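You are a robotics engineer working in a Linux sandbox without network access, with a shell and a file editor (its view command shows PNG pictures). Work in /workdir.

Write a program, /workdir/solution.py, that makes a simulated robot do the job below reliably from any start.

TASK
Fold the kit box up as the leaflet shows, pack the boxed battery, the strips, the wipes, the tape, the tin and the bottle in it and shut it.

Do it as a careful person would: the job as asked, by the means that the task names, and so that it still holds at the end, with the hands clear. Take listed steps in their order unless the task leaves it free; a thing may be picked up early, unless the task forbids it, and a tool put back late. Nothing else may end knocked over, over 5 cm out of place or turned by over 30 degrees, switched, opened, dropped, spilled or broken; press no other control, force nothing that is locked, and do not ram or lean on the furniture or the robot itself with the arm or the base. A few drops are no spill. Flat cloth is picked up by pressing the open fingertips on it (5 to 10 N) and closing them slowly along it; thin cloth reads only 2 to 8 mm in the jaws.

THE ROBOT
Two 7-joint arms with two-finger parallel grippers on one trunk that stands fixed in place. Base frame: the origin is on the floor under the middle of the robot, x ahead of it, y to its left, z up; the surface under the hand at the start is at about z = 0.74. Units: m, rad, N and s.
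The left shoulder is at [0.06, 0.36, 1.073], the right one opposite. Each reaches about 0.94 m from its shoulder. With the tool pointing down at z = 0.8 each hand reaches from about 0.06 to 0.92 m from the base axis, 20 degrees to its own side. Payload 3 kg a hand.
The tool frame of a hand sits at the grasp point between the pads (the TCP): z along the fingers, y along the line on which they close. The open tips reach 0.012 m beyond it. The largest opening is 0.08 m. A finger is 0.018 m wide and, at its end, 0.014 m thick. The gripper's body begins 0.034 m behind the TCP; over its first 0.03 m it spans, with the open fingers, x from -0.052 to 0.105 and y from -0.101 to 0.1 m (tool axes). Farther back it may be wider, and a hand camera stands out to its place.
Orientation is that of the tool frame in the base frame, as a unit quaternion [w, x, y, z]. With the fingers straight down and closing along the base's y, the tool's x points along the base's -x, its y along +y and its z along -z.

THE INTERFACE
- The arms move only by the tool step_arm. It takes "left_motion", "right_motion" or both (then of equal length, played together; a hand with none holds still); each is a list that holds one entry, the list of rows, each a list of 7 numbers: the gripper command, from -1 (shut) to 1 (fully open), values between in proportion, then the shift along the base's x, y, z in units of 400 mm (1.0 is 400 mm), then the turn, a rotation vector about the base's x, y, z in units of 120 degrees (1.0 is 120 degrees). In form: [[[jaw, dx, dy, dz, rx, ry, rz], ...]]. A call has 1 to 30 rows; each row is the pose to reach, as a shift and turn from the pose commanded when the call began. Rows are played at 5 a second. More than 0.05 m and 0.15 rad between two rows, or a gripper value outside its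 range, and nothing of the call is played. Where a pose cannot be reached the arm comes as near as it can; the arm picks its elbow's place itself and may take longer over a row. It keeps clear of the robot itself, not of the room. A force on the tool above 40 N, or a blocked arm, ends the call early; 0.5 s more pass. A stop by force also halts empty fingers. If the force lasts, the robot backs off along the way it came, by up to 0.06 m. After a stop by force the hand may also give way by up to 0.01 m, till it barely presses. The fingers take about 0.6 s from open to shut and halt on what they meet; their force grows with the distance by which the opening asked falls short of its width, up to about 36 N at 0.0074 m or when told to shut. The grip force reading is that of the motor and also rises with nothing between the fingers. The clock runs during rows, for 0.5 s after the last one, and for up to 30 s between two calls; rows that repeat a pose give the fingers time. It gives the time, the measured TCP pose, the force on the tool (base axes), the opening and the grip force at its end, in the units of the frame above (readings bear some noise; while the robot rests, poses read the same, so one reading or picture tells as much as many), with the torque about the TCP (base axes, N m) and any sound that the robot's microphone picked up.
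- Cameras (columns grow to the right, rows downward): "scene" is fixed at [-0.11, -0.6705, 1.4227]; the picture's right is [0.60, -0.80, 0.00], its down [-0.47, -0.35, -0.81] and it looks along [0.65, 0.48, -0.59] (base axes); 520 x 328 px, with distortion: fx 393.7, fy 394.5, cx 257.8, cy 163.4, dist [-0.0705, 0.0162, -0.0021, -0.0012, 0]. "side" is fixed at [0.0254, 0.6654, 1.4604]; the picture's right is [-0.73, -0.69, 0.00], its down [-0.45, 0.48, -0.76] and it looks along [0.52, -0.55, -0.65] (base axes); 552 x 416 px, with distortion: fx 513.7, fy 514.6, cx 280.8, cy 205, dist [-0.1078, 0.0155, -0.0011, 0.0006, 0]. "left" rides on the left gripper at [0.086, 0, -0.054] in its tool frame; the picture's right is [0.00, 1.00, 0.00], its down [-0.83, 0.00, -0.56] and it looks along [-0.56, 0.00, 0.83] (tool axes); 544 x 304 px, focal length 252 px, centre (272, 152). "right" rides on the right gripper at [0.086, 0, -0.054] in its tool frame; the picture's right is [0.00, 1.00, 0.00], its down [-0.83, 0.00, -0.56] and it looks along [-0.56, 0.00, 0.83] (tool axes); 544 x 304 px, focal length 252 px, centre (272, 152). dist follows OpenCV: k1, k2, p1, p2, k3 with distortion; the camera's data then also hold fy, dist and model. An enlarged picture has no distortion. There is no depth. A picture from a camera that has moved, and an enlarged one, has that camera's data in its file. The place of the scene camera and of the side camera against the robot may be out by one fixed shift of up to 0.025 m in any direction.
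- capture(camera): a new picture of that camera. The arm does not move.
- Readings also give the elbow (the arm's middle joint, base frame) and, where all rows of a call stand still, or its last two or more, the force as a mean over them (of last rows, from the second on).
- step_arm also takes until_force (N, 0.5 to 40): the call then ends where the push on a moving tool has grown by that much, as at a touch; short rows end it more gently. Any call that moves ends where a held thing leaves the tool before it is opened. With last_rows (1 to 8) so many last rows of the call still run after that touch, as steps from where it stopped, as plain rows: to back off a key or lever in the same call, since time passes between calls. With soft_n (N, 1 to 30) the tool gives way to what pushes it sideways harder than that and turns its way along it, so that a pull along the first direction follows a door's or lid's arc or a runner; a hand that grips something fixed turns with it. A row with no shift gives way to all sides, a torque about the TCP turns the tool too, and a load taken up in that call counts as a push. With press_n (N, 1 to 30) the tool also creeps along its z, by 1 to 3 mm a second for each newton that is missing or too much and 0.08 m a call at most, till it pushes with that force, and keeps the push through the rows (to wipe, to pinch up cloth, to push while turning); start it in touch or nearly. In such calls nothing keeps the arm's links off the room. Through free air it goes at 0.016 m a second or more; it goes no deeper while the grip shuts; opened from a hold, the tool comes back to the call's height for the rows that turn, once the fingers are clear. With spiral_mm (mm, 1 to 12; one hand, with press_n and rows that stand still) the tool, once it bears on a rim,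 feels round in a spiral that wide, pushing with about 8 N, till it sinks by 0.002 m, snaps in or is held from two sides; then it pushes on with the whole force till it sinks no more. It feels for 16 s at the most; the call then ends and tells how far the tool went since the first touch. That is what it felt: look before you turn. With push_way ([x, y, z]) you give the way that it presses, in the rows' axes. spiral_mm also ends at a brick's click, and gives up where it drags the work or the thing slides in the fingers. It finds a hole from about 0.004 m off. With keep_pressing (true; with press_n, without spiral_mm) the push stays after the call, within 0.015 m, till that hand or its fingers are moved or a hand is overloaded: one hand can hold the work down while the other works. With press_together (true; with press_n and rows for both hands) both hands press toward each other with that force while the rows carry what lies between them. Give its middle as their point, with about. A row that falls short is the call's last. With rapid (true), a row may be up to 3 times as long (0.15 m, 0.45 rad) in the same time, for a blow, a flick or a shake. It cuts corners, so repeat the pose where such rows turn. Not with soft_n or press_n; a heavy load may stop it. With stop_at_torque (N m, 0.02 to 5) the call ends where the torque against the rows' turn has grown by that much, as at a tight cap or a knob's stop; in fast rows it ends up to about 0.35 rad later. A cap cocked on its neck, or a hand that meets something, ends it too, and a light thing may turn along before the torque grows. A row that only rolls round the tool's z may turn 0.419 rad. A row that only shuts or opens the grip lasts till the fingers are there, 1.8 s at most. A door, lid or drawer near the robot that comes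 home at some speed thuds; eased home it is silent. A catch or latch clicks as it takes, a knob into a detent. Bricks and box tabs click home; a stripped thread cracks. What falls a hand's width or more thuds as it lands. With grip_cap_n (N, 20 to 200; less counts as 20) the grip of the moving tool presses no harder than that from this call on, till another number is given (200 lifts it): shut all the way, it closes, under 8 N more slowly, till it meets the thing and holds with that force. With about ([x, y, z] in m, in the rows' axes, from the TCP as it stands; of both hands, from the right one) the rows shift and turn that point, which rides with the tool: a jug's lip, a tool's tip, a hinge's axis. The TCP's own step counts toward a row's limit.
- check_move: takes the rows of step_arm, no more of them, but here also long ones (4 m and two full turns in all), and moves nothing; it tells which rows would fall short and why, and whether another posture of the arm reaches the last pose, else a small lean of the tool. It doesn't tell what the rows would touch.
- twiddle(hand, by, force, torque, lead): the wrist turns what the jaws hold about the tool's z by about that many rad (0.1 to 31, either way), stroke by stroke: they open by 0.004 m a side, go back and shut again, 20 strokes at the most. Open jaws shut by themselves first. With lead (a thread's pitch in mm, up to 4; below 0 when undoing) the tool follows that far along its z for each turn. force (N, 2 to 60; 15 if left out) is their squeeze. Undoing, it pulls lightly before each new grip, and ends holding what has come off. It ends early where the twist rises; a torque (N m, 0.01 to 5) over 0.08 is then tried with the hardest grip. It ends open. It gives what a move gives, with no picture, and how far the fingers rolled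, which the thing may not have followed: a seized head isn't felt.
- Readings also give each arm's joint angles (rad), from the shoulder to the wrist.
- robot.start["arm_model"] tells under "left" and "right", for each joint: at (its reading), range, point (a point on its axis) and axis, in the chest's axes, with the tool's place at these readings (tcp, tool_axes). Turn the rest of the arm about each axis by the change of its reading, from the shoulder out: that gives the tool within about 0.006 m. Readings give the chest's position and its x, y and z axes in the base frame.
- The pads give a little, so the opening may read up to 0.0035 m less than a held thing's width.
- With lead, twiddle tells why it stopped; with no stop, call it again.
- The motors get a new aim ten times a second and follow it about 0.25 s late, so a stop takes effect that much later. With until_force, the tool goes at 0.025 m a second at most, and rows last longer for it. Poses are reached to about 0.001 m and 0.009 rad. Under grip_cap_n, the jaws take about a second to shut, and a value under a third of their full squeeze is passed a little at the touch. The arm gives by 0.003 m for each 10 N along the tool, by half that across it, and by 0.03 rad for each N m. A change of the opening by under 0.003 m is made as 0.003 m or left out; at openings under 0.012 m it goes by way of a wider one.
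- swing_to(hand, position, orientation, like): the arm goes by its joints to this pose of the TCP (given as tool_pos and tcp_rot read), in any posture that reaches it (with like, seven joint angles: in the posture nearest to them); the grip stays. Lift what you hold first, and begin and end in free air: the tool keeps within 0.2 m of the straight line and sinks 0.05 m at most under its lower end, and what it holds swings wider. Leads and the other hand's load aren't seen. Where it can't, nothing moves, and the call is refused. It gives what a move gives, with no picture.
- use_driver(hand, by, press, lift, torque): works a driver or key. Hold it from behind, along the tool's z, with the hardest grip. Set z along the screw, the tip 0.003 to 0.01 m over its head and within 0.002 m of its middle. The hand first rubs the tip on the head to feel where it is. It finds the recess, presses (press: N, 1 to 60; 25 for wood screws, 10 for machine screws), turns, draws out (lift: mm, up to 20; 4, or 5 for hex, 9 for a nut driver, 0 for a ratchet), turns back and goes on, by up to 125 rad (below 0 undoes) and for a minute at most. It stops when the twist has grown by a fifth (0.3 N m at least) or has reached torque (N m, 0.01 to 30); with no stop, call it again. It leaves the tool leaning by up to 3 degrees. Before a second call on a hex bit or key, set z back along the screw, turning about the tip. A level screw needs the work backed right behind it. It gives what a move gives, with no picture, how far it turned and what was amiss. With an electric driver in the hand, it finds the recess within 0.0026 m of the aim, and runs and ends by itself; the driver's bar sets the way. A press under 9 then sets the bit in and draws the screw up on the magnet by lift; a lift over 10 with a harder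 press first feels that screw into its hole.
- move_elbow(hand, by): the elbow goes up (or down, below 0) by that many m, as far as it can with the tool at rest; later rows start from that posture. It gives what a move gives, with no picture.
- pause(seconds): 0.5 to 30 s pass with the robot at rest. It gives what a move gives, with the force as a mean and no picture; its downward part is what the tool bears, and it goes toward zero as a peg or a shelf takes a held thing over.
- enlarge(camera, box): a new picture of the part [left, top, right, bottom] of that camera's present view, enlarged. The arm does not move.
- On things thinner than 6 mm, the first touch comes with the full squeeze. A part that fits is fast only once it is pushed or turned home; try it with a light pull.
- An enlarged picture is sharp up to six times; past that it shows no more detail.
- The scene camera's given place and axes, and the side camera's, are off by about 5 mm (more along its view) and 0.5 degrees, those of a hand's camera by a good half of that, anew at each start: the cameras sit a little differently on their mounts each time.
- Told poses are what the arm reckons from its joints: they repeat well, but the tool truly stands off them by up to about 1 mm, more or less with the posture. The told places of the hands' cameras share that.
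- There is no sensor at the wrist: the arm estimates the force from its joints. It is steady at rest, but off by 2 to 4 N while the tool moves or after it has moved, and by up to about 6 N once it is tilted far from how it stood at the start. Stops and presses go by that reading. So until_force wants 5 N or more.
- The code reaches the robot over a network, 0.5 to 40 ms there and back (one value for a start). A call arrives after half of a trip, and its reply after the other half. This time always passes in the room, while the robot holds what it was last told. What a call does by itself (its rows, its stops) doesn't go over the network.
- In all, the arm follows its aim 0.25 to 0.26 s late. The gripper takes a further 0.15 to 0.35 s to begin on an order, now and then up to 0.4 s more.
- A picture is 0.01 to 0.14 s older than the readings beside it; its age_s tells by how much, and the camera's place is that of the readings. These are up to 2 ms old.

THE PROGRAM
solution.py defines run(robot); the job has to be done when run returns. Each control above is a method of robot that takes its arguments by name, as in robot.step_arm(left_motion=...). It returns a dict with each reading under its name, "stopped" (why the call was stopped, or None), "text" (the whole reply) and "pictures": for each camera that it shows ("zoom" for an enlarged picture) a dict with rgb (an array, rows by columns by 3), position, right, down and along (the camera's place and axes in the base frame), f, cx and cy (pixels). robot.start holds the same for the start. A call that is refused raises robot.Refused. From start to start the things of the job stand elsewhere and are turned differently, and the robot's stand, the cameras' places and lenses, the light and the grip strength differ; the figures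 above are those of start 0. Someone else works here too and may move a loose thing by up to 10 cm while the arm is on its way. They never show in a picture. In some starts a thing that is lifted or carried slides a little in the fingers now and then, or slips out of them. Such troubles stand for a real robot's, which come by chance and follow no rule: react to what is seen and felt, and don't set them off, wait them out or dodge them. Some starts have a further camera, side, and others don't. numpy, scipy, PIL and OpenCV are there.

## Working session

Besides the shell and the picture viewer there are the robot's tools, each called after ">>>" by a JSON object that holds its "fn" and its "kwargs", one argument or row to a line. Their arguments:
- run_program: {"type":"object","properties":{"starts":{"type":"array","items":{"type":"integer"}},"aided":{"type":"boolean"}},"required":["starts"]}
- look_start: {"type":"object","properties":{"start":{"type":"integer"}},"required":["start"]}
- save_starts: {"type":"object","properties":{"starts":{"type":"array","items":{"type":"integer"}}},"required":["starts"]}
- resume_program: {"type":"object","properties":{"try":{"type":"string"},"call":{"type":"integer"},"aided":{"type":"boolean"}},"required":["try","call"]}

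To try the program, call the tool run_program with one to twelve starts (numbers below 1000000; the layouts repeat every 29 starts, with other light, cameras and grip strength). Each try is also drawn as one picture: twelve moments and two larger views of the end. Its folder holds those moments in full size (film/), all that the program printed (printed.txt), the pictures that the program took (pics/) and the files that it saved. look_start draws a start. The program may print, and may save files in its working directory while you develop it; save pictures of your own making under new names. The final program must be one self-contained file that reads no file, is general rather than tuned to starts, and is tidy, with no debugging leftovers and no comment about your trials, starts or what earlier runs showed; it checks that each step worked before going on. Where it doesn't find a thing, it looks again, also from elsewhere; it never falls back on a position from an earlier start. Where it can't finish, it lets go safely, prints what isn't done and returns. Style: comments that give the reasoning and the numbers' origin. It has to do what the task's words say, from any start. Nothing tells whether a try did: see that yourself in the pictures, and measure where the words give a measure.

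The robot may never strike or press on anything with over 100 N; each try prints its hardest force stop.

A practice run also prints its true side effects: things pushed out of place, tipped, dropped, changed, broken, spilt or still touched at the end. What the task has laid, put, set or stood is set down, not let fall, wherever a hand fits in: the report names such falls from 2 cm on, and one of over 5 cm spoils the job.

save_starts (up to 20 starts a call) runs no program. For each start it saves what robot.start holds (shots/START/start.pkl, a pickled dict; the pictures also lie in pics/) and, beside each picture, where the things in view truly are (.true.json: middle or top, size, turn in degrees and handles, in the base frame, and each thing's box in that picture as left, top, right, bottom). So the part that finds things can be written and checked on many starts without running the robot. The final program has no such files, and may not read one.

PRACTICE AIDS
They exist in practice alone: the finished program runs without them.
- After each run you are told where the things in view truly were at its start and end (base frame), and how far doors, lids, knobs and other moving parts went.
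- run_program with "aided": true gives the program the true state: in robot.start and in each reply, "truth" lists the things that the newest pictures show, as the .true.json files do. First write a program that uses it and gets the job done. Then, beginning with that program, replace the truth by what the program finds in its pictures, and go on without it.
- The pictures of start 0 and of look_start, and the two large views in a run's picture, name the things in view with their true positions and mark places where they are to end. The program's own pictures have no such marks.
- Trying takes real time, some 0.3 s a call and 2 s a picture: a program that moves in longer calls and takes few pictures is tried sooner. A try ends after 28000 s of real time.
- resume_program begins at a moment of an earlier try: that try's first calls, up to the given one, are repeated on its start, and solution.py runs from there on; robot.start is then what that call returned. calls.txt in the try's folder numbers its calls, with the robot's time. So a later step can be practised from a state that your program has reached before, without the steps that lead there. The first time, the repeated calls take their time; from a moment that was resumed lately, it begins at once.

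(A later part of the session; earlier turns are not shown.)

```bash
cd /workdir; ls; ls dev; wc -l dev/*.py; cat dev/core.py
```

```text
dev
pics
runs
shots
solution.py
start0
tmp
allmock.sh
chunks.py
cm.py
core.py
core_v1.py
d1.py
d2.py
d3.py
d4.py
d5.py
d6.py
data.py
dbg.py
dl.sh
ears.py
f1.py
final.py
head.py
j1.py
job.py
job_v1.py
job_v2a.py
job_v2b.py
job_v3_straddle.py
job_v4.py
l.sh
last.sh
layouts.py
lg.sh
lib0.py
mk.sh
mock.py
mont.py
ortho.py
overview.py
p.py
packopt.py
packopt2.py
piv.py
plan.py
solution_082.py
sv.py
t1.py
t10.py
t11.py
t12.py
t13.py
t14.py
t15.py
t16.py
t17.py
t18.py
t19.py
t2.py
t20.py
t21.py
t3.py
t4.py
t5.py
t6.py
t7.py
t8.py
t9.py
things.py
tl.py
tt.py
vision.py
x.py
x1.py
x2.py
x3.py
x4.py
x5.py
x6.py
x7.py
xc.py
xc2.py
xd.py
xw.py
    36 dev/chunks.py
    12 dev/cm.py
   274 dev/core.py
   160 dev/core_v1.py
    23 dev/d1.py
    13 dev/d2.py
    17 dev/d3.py
    14 dev/d4.py
    22 dev/d5.py
    12 dev/d6.py
    17 dev/data.py
   146 dev/dbg.py
    11 dev/ears.py
    15 dev/f1.py
    12 dev/final.py
     4 dev/head.py
     9 dev/j1.py
  1148 dev/job.py
   304 dev/job_v1.py
   804 dev/job_v2a.py
   845 dev/job_v2b.py
   975 dev/job_v3_straddle.py
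   991 dev/job_v4.py
    17 dev/layouts.py
    53 dev/lib0.py
    56 dev/mock.py
    13 dev/mont.py
    23 dev/ortho.py
    11 dev/overview.py
    15 dev/p.py
    49 dev/packopt.py
    49 dev/packopt2.py
    14 dev/piv.py
   125 dev/plan.py
  1757 dev/solution_082.py
    10 dev/sv.py
    41 dev/t1.py
     9 dev/t10.py
    14 dev/t11.py
     9 dev/t12.py
    15 dev/t13.py
    12 dev/t14.py
    26 dev/t15.py
    15 dev/t16.py
    19 dev/t17.py
    15 dev/t18.py
    13 dev/t19.py
    10 dev/t2.py
    13 dev/t20.py
    12 dev/t21.py
    15 dev/t3.py
    32 dev/t4.py
    12 dev/t5.py
    13 dev/t6.py
    15 dev/t7.py
    25 dev/t8.py
    28 dev/t9.py
   278 dev/things.py
    24 dev/tl.py
     6 dev/tt.py
   255 dev/vision.py
    26 dev/x.py
    17 dev/x1.py
    24 dev/x2.py
    14 dev/x3.py
    21 dev/x4.py
    30 dev/x5.py
    15 dev/x6.py
    12 dev/x7.py
    15 dev/xc.py
    24 dev/xc2.py
    26 dev/xd.py
     3 dev/xw.py
  9209 total
import collections
import contextlib
import itertools
import re

import cv2
import numpy as np
from scipy.spatial.transform import Rotation

DEG = np.pi / 180
UP = np.array([0.0, 0.0, 1.0])
TIP = np.array([0.0, 0.0, 12.0])
WRIST = 207.0
TABLE = 740.0
CARD = 3.0
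HANDS = ('left', 'right')
SHOULDERS = {'left': np.array([60.0, 360.0]), 'right': np.array([60.0, -360.0])}


class Upset(Exception):
    """Something is not as expected: the hands let go, look again and repeat the step."""


# ---------------------------------------------------------------- geometry

def sin(a):
    return np.sin(a * DEG)


def cos(a):
    return np.cos(a * DEG)


def wrap(a, period=360):
    return (a + period / 2) % period - period / 2


def heading(a):
    return np.array([cos(a), sin(a), 0.0])


def bearing(way):
    return np.arctan2(way[1], way[0]) / DEG


def turn(axis, degrees):
    return cv2.Rodrigues(np.array(axis, float) * degrees * DEG)[0]


def attitude(camera, lean=0.0, toward=0.0):
    """Fingers down, the camera side facing `camera`; the hand's top then leans `toward` (headings, degrees)."""
    x = heading(camera)
    return turn(heading(toward + 90), lean) @ np.column_stack([x, np.cross(-UP, x), -UP])


def block(xs, ys, zs):
    return np.array(list(itertools.product(xs, ys, zs)), float)


class Frame:
    """The box's own axes: u toward the robot, v toward the lid, w up from the table."""

    def __init__(self, x, y, yaw, mirror=False):
        self.origin, self.yaw, self.mirror = np.array([x, y, TABLE]), yaw, mirror
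        self.axes = turn(UP, yaw) @ np.diag([-1.0 if mirror else 1.0, 1, 1])
        self.flip = np.diag([1, -1.0 if mirror else 1.0, 1])

    def point(self, p):
        return self.origin + np.array(p, float) @ self.axes.T

    def local(self, p):
        return (np.array(p, float) - self.origin) @ self.axes

    def way(self, d):
        return [float(a) for a in self.axes @ np.array(d, float)]

    def pose(self, p, R, part=TIP):
        """The TCP pose that puts the tool's point `part` at p."""
        return self.point(np.array(p, float) - R @ np.array(part, float)), self.axes @ R @ self.flip

    def unpose(self, pose, part=TIP):
        R = self.axes.T @ pose[1] @ self.flip
        return self.local(pose[0]) + R @ np.array(part, float), R


# ---------------------------------------------------------------- the hands

def other(hand):
    return HANDS[hand == 'left']


def nearest_hand(p):
    return min(HANDS, key=lambda hand: np.linalg.norm(p[:2] - SHOULDERS[hand]))


def hand_blocks(opening):
    """The hand as blocks (x range, y range, lowest z) in tool axes: the fingers, which thicken upward, and then
    the body, the plug box, the camera and the wrist."""
    # The room between the fingers counts too: a wall that stands there would be gripped along with an item.
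    fingers = [(-9, 9, -opening / 2 - thick, opening / 2 + thick, z) for thick, z in ((14, 12), (20, -10), (27, -22))]
    return np.array(fingers + [(-31, 31, -101, 101, -34), (-54, -30, -16, 16, -47), (30, 105, -16, 16, -50), (-55, 55, -55, 55, -115)])


def hand_corners(p, R):
    """Points on the lower edges of the hand whose fingertips are at p."""
    corners = [block((x0, x1), np.linspace(y0, y1, 2 + int((y1 - y0) / 60)), (z,)) for x0, x1, y0, y1, z in hand_blocks(0)]
    return (np.vstack(corners) - TIP) @ R.T + p


def gap_to(points, pose, blocks):
    """How far the points stay from the blocks, which go on upward because the hand comes from above."""
    q = ((points - pose[0]) @ pose[1])[:, None]
    x0, x1, y0, y1, z = blocks.T
    return np.maximum.reduce([x0 - q[..., 0], q[..., 0] - x1, y0 - q[..., 1], q[..., 1] - y1, q[..., 2] - z]).min(initial=500)


def tool_pose(reading, hand):
    w, x, y, z = reading[hand + '_tcp_rot']
    return np.array(reading[hand + '_tool_pos']) * 1000, Rotation.from_quat([x, y, z, w]).as_matrix()


def wrist_roll(hand, pose):
    """The last joint's angle for this pose, counted from the middle of its range, which goes 164 degrees either way."""
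    return wrap(bearing(pose[1][:, 0]) - bearing(pose[0][:2] - SHOULDERS[hand]) - (135 if hand == 'left' else 225))


def stretch(hand, pose):
    """How far the wrist is from the shoulder's axis, and how near it may come before the elbow is folded right up."""
    wrist = pose[0] - WRIST * pose[1][:, 2]
    # Folded up, the arm keeps joint 6 200 mm from the shoulder, and the hand's axis lies 88 mm beyond that joint.
    return np.linalg.norm(wrist[:2] - SHOULDERS[hand]), 88 + np.sqrt(max(204 ** 2 - (wrist[2] - 1073) ** 2, 135 ** 2))


def eased(hand, p, R, margin):
    """The pose, leaning away from the shoulder about the fingertips if it is too near for the arm."""
    reach, least = stretch(hand, (p, R))
    lean = turn(heading(bearing(p[:2] - SHOULDERS[hand]) + 90), np.clip(least + margin - reach, 0, 110) / (WRIST + TIP[2]) / DEG)
    return p + R @ TIP - lean @ R @ TIP, lean @ R


def robot_parts(reading):
    """Convex bodies around the fingers, hands and wrists, to be left out of the pictures."""
    parts = []
    for hand in HANDS:
        (p, R), gap = tool_pose(reading, hand), reading[hand + '_opening'] * 500
        own = [np.vstack([block((-9, 9), (s * gap, s * (gap + 14)), (low,)), block((-9, 9), (s * gap, s * (gap + thick)), (high,))])
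               for s in (1, -1) for low, high, thick in ((12, -9, 14), (-6, -36, 27))]
        own += [block((-54, 31), (-102, 102), (-36, -115)), block((-50, 50), (-50, 50), (-115, -260))]
        parts += [corners @ R.T + p for corners in own]
    return parts


class Arms:
    """Plays poses (base frame; position, rotation and perhaps an opening) and keeps track of what was commanded."""

    def __init__(self, robot):
        self.robot, self.last = robot, robot.start
        self.aim = {hand: self.pose(hand) for hand in HANDS}
        self.jaw = {hand: self.opening(hand) for hand in HANDS}
        self.unsure, self.clicks, self.cramped = set(), 0, 0

    def pose(self, hand):
        return tool_pose(self.last, hand)

    def opening(self, hand):
        return self.last[hand + '_opening'] * 1000

    def force(self, hand):
        return np.array(self.last[hand + '_wrist_force'], float)

    def rolled(self, hand):
        """The last joint's reading, counted like `wrist_roll`."""
        return (self.last[hand + '_joint angles'][6] / DEG + 45) * (1 if hand == 'left' else -1)

    def holds(self, hand):
        """Fingers that have lost their load read no force until they meet."""
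        return self.opening(hand) > 10 and self.last[hand + '_finger_force'] > 6

    def route(self, hand, poses, opening=None, step=40.0, twist=8.0, margin=0):
        """Rows through the poses, at most `step` mm and `twist` degrees apart."""
        (p0, R0), rows, jaw = self.aim[hand], [], self.jaw[hand] if opening is None else opening
        rolled = self.rolled(hand)
        for p, R, *more in poses:
            jaw = more[0] if more else jaw
            # A roll may have to go the long way round, to stay within the last joint's range.
            roll = wrap(bearing(R[:, 0]) - bearing(R0[:, 0]))
            if abs(roll) > 30:
                roll += 360 * round((wrist_roll(hand, (p, R)) - rolled - roll) / 360)
            rolled += roll
            tilt = Rotation.from_matrix(turn(UP, -roll) @ R @ R0.T).as_rotvec() / DEG
            n = int(max(1, np.ceil(np.linalg.norm(p - p0) / step), np.ceil(np.hypot(roll, np.linalg.norm(tilt)) / twist)))
            for n in (n, 2 * n, 4 * n):
                way = [eased(hand, p0 + (p - p0) * k, turn(UP, roll * k) @ turn(tilt, k) @ R0, margin + self.cramped) for k in np.arange(n + 1) / n]
                if all(np.trace(a[1].T @ b[1]) > 1 + 2 * cos(8.4) for a, b in zip(way, way[1:])):
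                    break
            # The first lean for a greater margin takes rows of its own.
            first = Rotation.from_matrix(way[0][1] @ R0.T).as_rotvec() / DEG * (not rows)
            m = int(np.linalg.norm(first) / 8 + 0.99)
            rows += [(p0 + (way[0][0] - p0) * k, turn(first, k) @ R0, jaw) for k in np.arange(1, m + 1) / max(m, 1)]
            rows += [(*pose, jaw) for pose in way[1:]]
            p0, R0 = p, R
        return rows

    def play(self, routes, may_stop=False, carrying=False, **options):
        """Plays each hand's rows. A stop is an upset, unless it may stop: then the answer tells whether it got through."""
        n, done, slips = max(map(len, routes.values())), 0, 0
        routes = {hand: rows + rows[-1:] * (n - len(rows)) for hand, rows in routes.items()}
        while done < n:
            end, motions = min(n, done + 30), {}
            for hand, rows in routes.items():
                p0, R0 = self.aim[hand]
                motions[hand] = np.array([[np.clip(jaw / 40 - 1, -1, 1), *(p - p0) / 400,
                                           *Rotation.from_matrix(R @ R0.T).as_rotvec() / (120 * DEG)] for p, R, jaw in rows[done:end]])
                end = min([end, *done + np.flatnonzero(abs(motions[hand][:, 1:]).max(1) > 0.99)])
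            self.last = self.robot.step_arm(**{hand + '_motion': [rows[:end - done].tolist()] for hand, rows in motions.items()}, **options)
            self.clicks += sum(line.count('click') for line in self.last['text'].splitlines() if line.startswith('heard'))
            why = self.last['stopped'] or ('out of reach' if 'out of reach' in self.last['text'] else None)
            folded = why == 'out of reach' and max(self.last[hand + '_joint angles'][3] for hand in routes) > 2.95
            if folded or re.search(r'4[\d, ]* at its end', self.last['text']):
                # The elbow is folded right up, in a posture that needs more room than most.
                self.cramped = min(self.cramped + 10, 40)
            for hand, rows in routes.items():
                p, R, self.jaw[hand] = rows[end - 1]
                if 'press_n' in options:
                    # The press has crept along its way; the aim lies 1 mm beyond the tool for each 4 N.
                    way = np.array(options['push_way'])
                    p = p + way * (way @ (self.pose(hand)[0] - p) - 0.25 * way @ self.force(hand))
                self.aim[hand] = self.pose(hand) if why else (p, R)
                if why or 'press_n' in options:
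                    self.unsure.add(hand)
            if why and 'left the tool' in why and not carrying and slips < 6:
                # A finger that slides off a panel it pushes reads like a lost load: go on from that row.
                row = re.search(r'row (\d+)', why)
                end, slips = done + (int(row.group(1)) - 1 if row else 0), slips + 1
            elif why and (why == 'out of reach' or not may_stop):
                raise Upset(why)
            elif why:
                return False
            done = end
        return True

    def move(self, hand, *poses, opening=None, step=40.0, twist=8.0, free=False, **options):
        through = self.play({hand: self.route(hand, poses or [self.aim[hand]], opening, step, twist)}, **options)
        if free and through:
            self.resync(hand)
        return through

    def press(self, hand, poses, force, way, **options):
        return self.move(hand, *poses, press_n=force, push_way=way, **options)

    def go(self, poses, **options):
        """Moves through free air with one hand or both, and stands still long enough for a sharp picture."""
        self.play({hand: self.route(hand, way + way[-1:] * 2, margin=20) for hand, way in poses.items()}, **options)
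        for hand in poses:
            self.resync(hand)

    def resync(self, hand):
        """In free air the tool stands where it is commanded, which a press or a stop has left unknown."""
        if hand in self.unsure or np.linalg.norm(self.pose(hand)[0] - self.aim[hand][0]) > 1.5:
            self.aim[hand] = self.pose(hand)
            self.unsure.discard(hand)

    def unwind(self, hand):
        """Near the trunk the shoulder's first and third joints wind up against each other, which costs reach later."""
        joints = self.last[hand + '_joint angles']
        if abs(joints[2]) > 0.7:
            with contextlib.suppress(self.robot.Refused):
                self.last = self.robot.swing_to(hand=hand, position=self.last[hand + '_tool_pos'], orientation=self.last[hand + '_tcp_rot'],
                                                like=[0.6, -0.3, 0, joints[3], 0, 1.0, 0.6])
                log('   unwound', hand, np.round(joints, 1), np.round(self.last[hand + '_joint angles'], 1))  # DEV
                self.aim[hand] = self.pose(hand)

    def pause(self, seconds):
        self.last = self.robot.pause(seconds=seconds)
```

```bash
cd /workdir; sed -n 1,420p dev/job.py
```

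```text
# ---------------------------------------------------------------- the job

# Fingertips, attitude and opening of each hand for the first looks. The cameras face three ways, which shows their
# errors on the mounts, and the fingers hide other parts of the table when open than when shut.
SURVEY = (((380, 260, 1140), (180, 12, 0), (380, -300, 1140), (180, 12, 0), 80),
          ((380, 260, 1140), (180, 12, 0), (380, -300, 1140), (180, 12, 0), 0),
          ((520, 170, 1080), (90, 0, 0), (520, -230, 1080), (270, 0, 0), 0),
          ((720, 300, 1090), (20, 15, 200), (720, -350, 1090), (340, 15, 160), 80))
SECOND_LOOK = (((620, 380, 1090), (180, 10, 0), (620, -430, 1090), (180, 10, 0), 80),
               ((480, 420, 1060), (90, 20, 270), (480, -480, 1060), (270, 20, 90), 80),
               ((780, 330, 1090), (90, 10, 270), (780, -380, 1090), (270, 10, 90), 80))
# Where each item goes (u, v, heading of its length): one layer, with 6 mm around it and the fingers as it is set
# down in this order, and clear of where the wings and the flap come in.
SLOTS = {'battery': (-40, -26, 0), 'strips': (-5, 40, 90), 'wipes': (50, 5, 0),
         'tape': (53, -47, 90), 'tin': (54, 54, 90), 'bottle': (-60, 40, 90)}
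# The fingertips take an item 7 mm above its foot, which puts the pads on the middle of its sides.
GRIP_HEIGHT = 7.0
# `rise` is the fingertips' height over the item's middle. A plain grasp is upright and across the item's width.
Grasp = collections.namedtuple('Grasp', 'cost hand R rise width opening plain')
# A pose that costs more than this is out of the arm's reach, or the hand would meet something.
TOO_DEAR = 55


def on_chain(front, top, inner, r):
    """The point on the inner wall's outside that lies r from its crease, with the three creases at these angles."""
    def along(a):
        return np.array([0, -cos(a), sin(a)])
    slope = front + top + inner
    return [0, -89, 1.5] + 50 * along(front) + 7 * along(front + top) + r * along(slope) + 1.5 * along(slope - 90)


class Job:
    """F is the hand at the box's front wall, B the one at its lid. Places are in the box's axes unless said otherwise."""

    def __init__(self, robot):
        self.robot, self.arms = robot, Arms(robot)
        self.mounts = {hand: np.zeros(6) for hand in HANDS}
        self.folds, self.items, self.held, self.dropped, self.done = {}, {}, {}, set(), []
        self.attempt, self.misses, self.holding = 0, [], np.zeros(3)

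    # ------------------------------------------------------------ looking

    def view(self, hand):
        picture = self.robot.capture(camera=hand)['pictures'][hand]
        keep(self, picture, hand)  # DEV
        return View(picture, hand, self.mounts[hand], robot_parts(self.arms.last))

    def look_round(self, stations):
        views = []
        for left, left_attitude, right, right_attitude, opening in stations:
            ways = {}
            for hand, p, angles in (('left', left, left_attitude), ('right', right, right_attitude)):
                q, Q = self.arms.aim[hand]
                # Each new attempt looks from a little elsewhere.
                p = p + heading(100 * self.attempt) * 35 * (self.attempt > 0)
                ways[hand] = [(np.r_[q[:2], max(q[2], 1060)], Q), (p, attitude(*angles), opening)]
            self.arms.go(ways)
            views += [self.view(hand) for hand in HANDS]
        return views

    def survey(self):
        """Finds the blank, and by its known outline the cameras' errors; then the table's edge, the leaflet and the items."""
        views = self.look_round(SURVEY)
        fit = fit_box(views[:4], search_box(views[:4], Frame(500, 0, 0), {}, range(0, 360, 6)), {}, {})
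        mounts = {hand: np.zeros(6) for hand in HANDS}
        fit = fit_box(views, fit.place, {}, {}, mounts, (8, 4, 3, 3))
        log('survey', fit.share, mounts)  # DEV
        if fit.share < 0.85:
            raise Upset('the blank is not seen at one place in all the pictures')
        mirror = abs(wrap(fit.place.yaw)) < 90
        self.mounts, self.box = mounts, Frame(*fit.place.origin[:2], fit.place.yaw, mirror)
        self.F, self.B = HANDS[::-1] if mirror else HANDS
        self.edge, self.leaflet = find_table_edge(views, self.box), find_leaflet(views, self.box)
        if self.edge is None or self.leaflet is None:
            raise Upset("the table's edge or the leaflet is not seen")
        self.find_items(views, ITEMS)
        if len(self.items) < len(ITEMS):
            views += self.look_round(SECOND_LOOK)
            self.find_items(views, ITEMS)
        self.clutter = find_clutter(views, self.box, self.leaflet, self.edge, self.items)
        # Between the outermost things that lie on it, there is surely table.
        ys = [spot.middle[1] for spot in self.items.values()] + list(self.box.point([(0, -190, 0), (0, 300, 0)])[:, 1])
        self.span = min(ys) - 10, max(ys) + 10
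        log('edge', np.round(self.edge, 2), 'leaflet', self.leaflet.middle.round(), 'clutter', len(self.clutter) // 3, {n: s.middle[:2].round().tolist() for n, s in self.items.items()})  # DEV
        # A close look tells a camera's shift on its mount from its turn.
        self.arms.go({hand: [(np.array([480.0, y, 1060]), attitude(180))] for hand, y in zip(HANDS, (250, -250))})
        self.hover({self.F: ((40, -110), attitude(0), 0), self.B: ((40, 230), attitude(0), 0)})
        views, mounts = views[:8] + [self.view(hand) for hand in HANDS], dict(mounts)
        fit = fit_box(views, self.box, {}, {}, mounts, (6, 4, 3))
        log('survey', fit.share, mounts)  # DEV
        if fit.share > 0.93:
            self.mounts, self.box = mounts, fit.place

    def find_items(self, views, names, radius=np.inf):
        """Notes where the pictures show these items lying flat; answers with those that they don't show."""
        missing = []
        for name in names:
            def possible(p):
                return self.could_lie(p) and (name not in self.items or np.linalg.norm(p - self.items[name].middle) < radius)

            spot = agree(views, name, TABLE + CARD * (name in self.done), possible)
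            if spot:
                level = TABLE + CARD * (abs(self.box.local(spot.middle)[:2]) < (106, 89)).all()
                self.items[name] = spot._replace(middle=np.r_[spot.middle[:2], level + ITEMS[name][2] / 2])
            else:
                missing.append(name)
        return missing

    def could_lie(self, p):
        """On the table and not on the leaflet; higher than on edge only on the box."""
        borne = (p[..., 2] < TABLE + 36) | (abs(self.box.local(p)[..., :2] - (0, 100)) < (130, 215)).all(-1)
        return borne & (p[..., 0] - self.edge[0] - self.edge[1] * p[..., 1] > -10) & (self.leaflet.gap(p) > 10)

    def loose(self):
        return {name: spot for name, spot in self.items.items() if name not in self.done and not self.in_tray(name)}

    def in_tray(self, name):
        return 'front' in self.done and (abs(self.box.local(self.items[name].middle)[:2]) < (106, 89)).all()

    def settle(self, place):
        """Notes the box's new place; what lies in it has gone along."""
        for name, spot in self.items.items():
            if self.in_tray(name):
                self.items[name] = spot._replace(middle=place.point(self.box.local(spot.middle)), yaw=spot.yaw + place.yaw - self.box.yaw)
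        self.box = place

    def stand_back(self):
        """Both hands go up to where their cameras, between them, see all of the box."""
        goals, height = {self.F: np.array([100, -110, 260]), self.B: np.array([100, 230, 260])}, self.top() + 40
        tips = {hand: self.tip(hand) for hand in HANDS}
        self.arms.go({hand: [self.box.pose([p[0], p[1], max(p[2], height)], R)] for hand, (p, R) in tips.items()})
        # The hand that stands more in the other's way goes first.
        for hand in sorted(HANDS, key=lambda h: np.linalg.norm((tips[h][0] - goals[other(h)])[:2])):
            self.arms.go({hand: [self.box.pose(goals[hand], attitude(0, 12, 180)) + (0,)]})
            self.arms.unwind(hand)

    def inspect(self, *guesses):
        """Measures the box's place and folds. Each guess names folds that may have changed, and what they may be now."""
        self.stand_back()
        views, unsure = [self.view(hand) for hand in HANDS], {name for guess in guesses for name in guess}
        slack = {**dict.fromkeys(self.folds, 1.5), **dict.fromkeys(unsure, 30)}
        for far in (False, True):
            fits, place = [], self.box
            for guess in guesses or ({},):
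                folds = {**self.folds, **guess}
                for span in (40, 10) if far else ():
                    place = search_box(views, place, folds, place.yaw + np.linspace(-span, span, 17))
                fits.append(fit_box(views, place, folds, slack))
            fit = min(fits, key=lambda f: f.misfit)
            seen(self, 'inspect', fit, views)  # DEV
            if fit.share > 0.8 and fit.unsure < 1.5:
                self.settle(fit.place)
                self.folds.update({name: fit.folds[name] for name in unsure})
                self.find_items(views, self.loose(), 130)
                return views
        raise Upset('the box is not seen as it should be')

    def check(self, *hands):
        """A look from where the hands are now, to be sure that the box still lies there, and to the millimetre."""
        views = [self.view(hand) for hand in hands or HANDS]
        fit = fit_box(views, self.box, self.folds, {name: 1 for name in self.folds}, reaches=(12, 6, 4, 3), off=3)
        seen(self, 'check', fit, views)  # DEV
        if fit.share < (0.4 if self.attempt else 0.55):
            raise Upset('the box has moved')
        self.settle(fit.place)
        return views

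    # ------------------------------------------------------------ simple moves

    def tip(self, hand, part=TIP):
        return self.box.unpose(self.arms.aim[hand], part)

    def top(self):
        """The height of the box's highest point, with the walls' 53 mm as the least."""
        return max(53, box_points(self.box, self.folds)[:, 2].max() - TABLE)

    def lift(self, hand, height=90):
        p, R = self.tip(hand)
        self.arms.move(hand, self.box.pose([p[0], p[1], max(p[2], height)], R), free=True)

    def hover(self, goals, height=None):
        """Brings each hand over its goal (place, attitude, opening), by way of a height that clears the box."""
        ways, height = {}, height or self.top() + 37
        for hand, (p, R, opening) in goals.items():
            q, Q = self.tip(hand)
            ways[hand] = [self.box.pose([q[0], q[1], max(q[2], height)], Q), self.box.pose([p[0], p[1], height], R) + (opening,)]
        self.arms.go(ways)

    def descend(self, hand, p, R, part=TIP):
        """At 90 mm/s, so that meeting something unforeseen ends in a moderate force."""
        self.arms.move(hand, self.box.pose(p, R, part), step=18, free=True)

    def touch(self, hand, p, R, part=TIP, deeper=3.0):
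        """Feels down for the card at p and answers with its height. The force reading may jump as a move begins."""
        for _ in range(3):
            through = self.arms.move(hand, self.box.pose(p - UP * deeper, R, part), step=1.5, until_force=7, may_stop=True)
            height = self.box.unpose(self.arms.pose(hand), part)[0][2]
            if through or height < p[2] + 1.5:
                break
        if abs(height - p[2]) > 3:
            raise Upset('the card is not felt where it should be')
        self.arms.aim[hand] = self.box.pose([p[0], p[1], height], R, part)
        return height

    def bear(self, hand):
        """Presses with the holding force and goes on doing so. The arm's give adds a sideways push, which is corrected."""
        arms = self.arms
        for share in (0, 1, 1):
            p, R = arms.aim[hand]
            # Sideways, the force changes by 2 to 3 N for each mm.
            shift = share * np.clip((arms.force(hand) + self.holding) * [1, 1, 0] / 3, -5, 5)
            arms.press(hand, [(p + shift, R)] * 3, -self.holding[2], [0, 0, -1], keep_pressing=True, may_stop=True)

    def hold_for(self, holder, u, v, R, force, hand, p, Q, opening=0):
        """One hand pins the card to the table with its shut fingers, while the other waits over its work at p."""
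        self.hover({holder: ((u, v), R, 0), hand: (p, Q, opening)})
        self.check()
        self.hover({holder: ((u, v), R, 0)})
        spot = np.array([u, v, CARD + (block((-9, 9), (-13, 13), (0,)) @ R[2]).max()])
        self.descend(holder, spot + UP * 5, R)
        self.touch(holder, spot, R)
        # The table's friction alone would not bear the work's push, so the holder also pushes toward the other hand.
        toward = heading(90 * round(bearing(np.array(p[:2]) - (u, v)) / 90))
        self.holding = force * (self.box.axes @ toward / 5 - UP)
        self.bear(holder)
        show(self, 'holding', holder)  # DEV
        self.check(hand)

    # ------------------------------------------------------------ folding

    def meet_edge(self, hand, holder, edge, out, R, part, push):
        """Sets the side of the shut fingers against a flat panel's edge, hard enough to lift it by friction."""
        arms, at, o = self.arms, self.box.pose, heading(out)
        # The arm's height is unsure by 1 mm and the card is 3 mm thick, so its top is felt first, where table bears it.
        overhang = self.on_table(edge) < -15
        gauge = edge - o * (-12 if overhang else 9 + np.clip(4 - self.on_table(edge), 0, 20))
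        # The hand goes across low down, where its wrist passes under the other arm.
        p, Q = self.tip(hand, part)
        arms.go({hand: [at([p[0], p[1], 30], Q, part), at(gauge + UP * 30, R, part)]})
        self.descend(hand, gauge + UP * 7, R, part)
        top = 0 if overhang else self.touch(hand, gauge + UP * CARD, R, part)
        arms.move(hand, at(gauge + UP * (top + 3), R, part), at(edge + o * 5 + UP * (top + 3), R, part), step=8)
        arms.move(hand, *[at(edge + o * 5 + UP * (top - d), R, part) for d in (0, 1, 1.6, 2.2)], may_stop=True)
        show(self, f'down {top:.1f}', hand)  # DEV
        if arms.force(holder)[2] < -0.5 * self.holding[2]:
            self.bear(holder)
        arms.move(hand, at(edge - o * 0.5 + UP * (top - 2.2), R, part), step=2, may_stop=True)
        # The press overshoots by a share of what is missing, so it is built up in steps.
        for force in np.linspace(8, push, 2 + (push > 15)):
            arms.press(hand, [arms.aim[hand]] * 4, force, self.box.way(-o))
        show(self, 'preload', hand, holder)  # DEV
        return top - 2.2

    def on_table(self, p):
        x, y, _ = self.box.point(p)
        return x - self.edge[0] - self.edge[1] * y

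    def fold_panel(self, name, hand, holder, crease, aside, length, camera, angle, lean=0):
        """Lifts a flat panel by its edge and pushes it over to `angle`; held there for 6 s, it stays at 0.6 of that.

        The hard pushes go through `crease`, in line with the holder, or they would spin the box. The last part is
        done `aside` from there, where the two hands can pass each other.
        """
        arms, at, out = self.arms, self.box.pose, PANELS[name][2]
        crease, o, R, way = np.r_[crease, 0.0], heading(out), attitude(camera), self.box.way(-heading(out))
        part, now = TIP + np.array([9, 13, 0]) * np.round(R.T @ -o), self.folds.get(name, 0)

        def rise(p, a, start):
            return at(p + UP * length * (sin(a) - sin(start)) - o * length * (cos(start) - cos(a)), R, part)

        if now < 9:
            # The crease takes up to 6.5 N at the edge, and friction gives half of the push. That carries the edge to
            # 32 degrees, from where it springs back to 12 mm above the table: enough for the finger's side.
            push = 22 if name == 'flap' else 16 if name == 'near wing' else 20
            low = self.meet_edge(hand, holder, crease + o * length, out, R, part, push)
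            p = self.tip(hand, part)[0]
            arms.press(hand, [rise(p, a, 0) for a in [*np.arange(1, 10, 1.25), *range(10, 33, 2)] + [32] * 6], push, way)
            show(self, 'lifted', hand)  # DEV
            q = self.box.unpose(arms.pose(hand), part)[0]
            give = (q - crease) @ o - np.sqrt(max(length ** 2 - (q[2] - low) ** 2, 0))
            if abs(give) > 14:
                raise Upset(f'the {name} did not come up')
            crease, now = crease + o * (give + 1), 12
            clear = crease + o * (length + 7) + UP * (q[2] + 8)
            arms.move(hand, at(q + o * 3 + UP * 8, R, part), at(clear, R, part), at(clear + aside, R, part), step=20, free=True)
        else:
            self.hover({hand: (crease + aside + o * (length * cos(min(now, 85)) + 22), R, 0)}, 60)
        crease = crease + aside
        p = crease + o * (length * cos(min(now, 85)) + 3.5) + UP * max(2.5, length * sin(now) - 12)
        arms.move(hand, at(p + o * 3, R, part), at(p, R, part), step=15, may_stop=True)
        if now < 50:
            arms.press(hand, [rise(p, a, now) for a in [now] * 5 + [*np.arange(now + 2, 61, 3)]], 10, way)
        show(self, '58', hand)  # DEV
        # Up to the vertical the edge rests on the finger's side; beyond it the finger's corner bears 12 mm from the edge.
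        r = length - 12
        arc = [at(crease + o * (length * cos(a) + 1.5) + UP * (length * sin(a) - 11.5), R, part) for a in (68, 76, 84) if a > now - 4]
        over = [at(crease + o * (r * cos(a) + 1.5 * sin(a)) + UP * (1.5 + r * sin(a) - 1.5 * cos(a)),
                   attitude(camera, lean * min(1, (a - 92) / 40), out), part) for a in np.linspace(92, angle, int((angle - 92) / 8) + 1)]
        arms.move(hand, *arc, *over)
        show(self, 'folded', hand)  # DEV
        arms.pause(6)
        arms.move(hand, *over[-2::-2], at(crease + o * 20 + UP * r, R, part), free=True)
        self.folds[name] = 0.58 * angle

    def measure(self, name):
        """A panel that stands upright shows little of its outline and may read too high: it never rests beyond the forecast."""
        forecast = self.folds.get(name, 0)
        # Pushed far over, a side bends its ears back against the flat front and back walls.
        ears = [ear for ear, panel in PANELS.items() if panel[0] == name]
        self.inspect(*[{name: a, **dict.fromkeys(ears, -10 * (a > 70))} for a in (forecast, 45, 15, 0)])
        if forecast > 70:
            self.folds[name] = min(self.folds[name], forecast)

    def expect(self, name, least):
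        self.measure(name)
        if self.folds[name] < least:
            raise Upset(f'the {name} stands at {self.folds[name]:.0f} degrees')

    def fold_side(self, name):
        """A side has to rest upright: if it leans out, its ears stand too high for the inner wall to pass over them."""
        s = 1 if 'near' in name else -1
        # The near side is folded by the hand that it points to, so that the arms don't cross.
        t = -1 if s > 0 and (self.box.axes[1, 0] > 0) ^ (self.F == 'left') ^ (len(self.misses) % 2 == 1) else 1
        hand, holder = (self.F, self.B)[::t]
        if self.folds.get(name, 0) < 72:
            R = attitude(0, 25, 155 * t) if s > 0 else attitude(0, 19, 90)
            self.hold_for(holder, -40 * s, 47 * t, R, 27, hand, (s * 166, -70 * t), attitude(0))
            self.fold_panel(name, hand, holder, (s * 106.5, 34 * t), np.array([0, -104 * t, 0]), 50, 0, 155, 15)
            self.expect(name, 72)

    def fold_ear(self, name):
        """Pinches an ear and turns it about its crease: a finger's push would bend the side instead."""
        su, sv = 1 if 'near' in name else -1, 1 if 'back' in name else -1
        arms, (hand, holder) = self.arms, (self.B, self.F)[::sv]
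        tilt, start = turn([0, 1, 0], su * 3), max(self.folds.get(name, 0), -8)

        def grip(a, height=31, facing=None):
            spin = tilt @ turn(UP, su * sv * a)
            return [su * 106.5, sv * 85.7, 1.5] + spin @ [0, sv * 38, height], spin @ (R if facing is None else facing)

        def sweep(angles):
            arms.move(hand, *[self.box.pose(*grip(a)) for a in angles])

        def rolled(facing):
            rolls = [wrist_roll(hand, self.box.pose(*grip(a, facing=facing))) for a in (77, start, 77, 154)]
            return abs(np.unwrap(np.radians(rolls))).max()

        # Of the two ways to face the ear, the wrist has room for the whole turn in one.
        R = min(attitude(90), attitude(-90), key=rolled)
        if arms.force(holder)[2] > 12 and self.tip(holder)[0][2] < 12:
            self.hover({hand: (*grip(start), 40)}, 75)
            self.check(hand)
        else:
            self.hold_for(holder, 0, -170 if sv > 0 else 215, attitude(0, 10, -90 * sv), 25, hand, *grip(start), 40)
        self.descend(hand, *grip(start))
        arms.move(hand, opening=0, grip_cap_n=20)
        show(self, 'pinched', hand)  # DEV
        if not 1.2 < arms.opening(hand) < 6:
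            raise Upset(f'the {name} is not between the fingers')
        try:
            sweep(np.arange(start + 7, 154, 7.5).tolist() + [154])
        finally:
            spin = tilt.T @ self.box.unpose(arms.pose(hand))[1] @ R.T
            self.folds[name] = max(start, 0.58 * ((su * sv * bearing(spin[:, 0]) + 90) % 360 - 90))
        arms.pause(6)
        pinched = arms.opening(hand) > 1.2
        sweep(np.linspace(154, 90, 9)[1:])
        arms.move(hand, opening=30)
        arms.move(hand, self.box.pose(*grip(90, 80)), free=True)
        show(self, 'ear released', hand)  # DEV
        if not pinched:
            self.folds[name] = start
            raise Upset(f'the {name} slipped from the fingers')

    def raise_front(self):
        """Front wall, wall top and inner wall lie as one chain. Lifted by its end and held, it stays 25 mm up."""
        arms, hand, R, part = self.arms, self.F, attitude(0), TIP - [0, 13, 0]
        self.hold_for(self.B, 0, 28, attitude(0, 15, 90), 24, hand, (0, -200), R)
        at = self.box.pose
        self.meet_edge(hand, self.B, np.array([0, -194.3, 0]), -90, R, part, 12)
        # A steady push would buckle the 105 mm chain. Bowed by a few mm, it keeps up 10 N by its own spring.
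        p = self.tip(hand, part)[0]
        arms.move(hand, *[at(p + [0, 105 - np.sqrt(105 ** 2 - h * h) + np.interp(h, (3, 40, 73), (0, 3, 5)), h], R, part)
                          for h in [1, 2, 3, 4, 6, 8, *range(10, 74, 3)]])
        show(self, 'lifted', hand)  # DEV
        arms.pause(3)
        p = self.tip(hand, part)[0]
        arms.move(hand, at(p + [0, -4, 8], R, part), at([0, -235, p[2] + 8], R, part), step=20, free=True, may_stop=True)

    def roll_front(self):
        """Pushes the front wall up, then the wall top and the inner wall over the ears and down into the tray."""
        arms, hand, rest = self.arms, self.F, self.chain()
        start = sum(rest)

        def pushing(slope, inward=0):
            """The leading finger on the inner wall's outside, when that has turned by `slope` in all."""
            # The crease with the longest lever gives first: the front wall until the ears stop it, then the wall top.
            load = np.clip((slope - start) / 26, 0, 1)
            top, inner = rest[1] + 11 * load, rest[2] + np.interp(slope, (110, 150), (8, 14)) * load
            # The front wall bends the ears in. Sliding toward the crease, the finger's friction eases that, and beyond
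            # 150 degrees it draws the wall back, so that the ears spring out from under the inner wall.
            front = min(slope - top - inner, np.interp(slope, (150, 172), (92, 86)))
            top = min(slope - front - inner, max(79, top))
            p = on_chain(front, top, slope - front - top, np.interp(slope, (92, 150), (42, 34)) if slope > 90 else 48.3)
            if slope <= 90:
                p += [0, inward * np.interp(slope, (start + 15, max(start + 16, 80)), (1, 0)), -np.interp(slope, (30, 70, 90), (14, 12, 6.3))]
                p[2] = max(p[2], 2.5)
            # The hand leans in, so that the finger keeps its lever when the inner wall comes down on the ears.
            lean, opening = np.interp(slope, (135, 173, 208, 222), (0, 25, 42, 45)), np.interp(slope, (98, 125), (0, 50))
            return self.box.pose(p, attitude(0, lean, 90), TIP - [0, opening / 2 + 13, 0]) + (opening,)

        def straddling(inner, outer, w, lean=0):
            return self.box.pose([0, inner, w], attitude(0, lean, 90), TIP - [0, (inner - outer) / 2, 0]) + (inner - outer,)

        p, R = self.box.unpose(pushing(start)[:2])
        p += 12 * np.array([0, -sin(max(start, 90)), -cos(max(start, 90))])
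        self.hold_for(self.B, 0, 260, attitude(0, 12, 90), 15, hand, p, R, pushing(start)[2])
        self.descend(hand, p, R)
```

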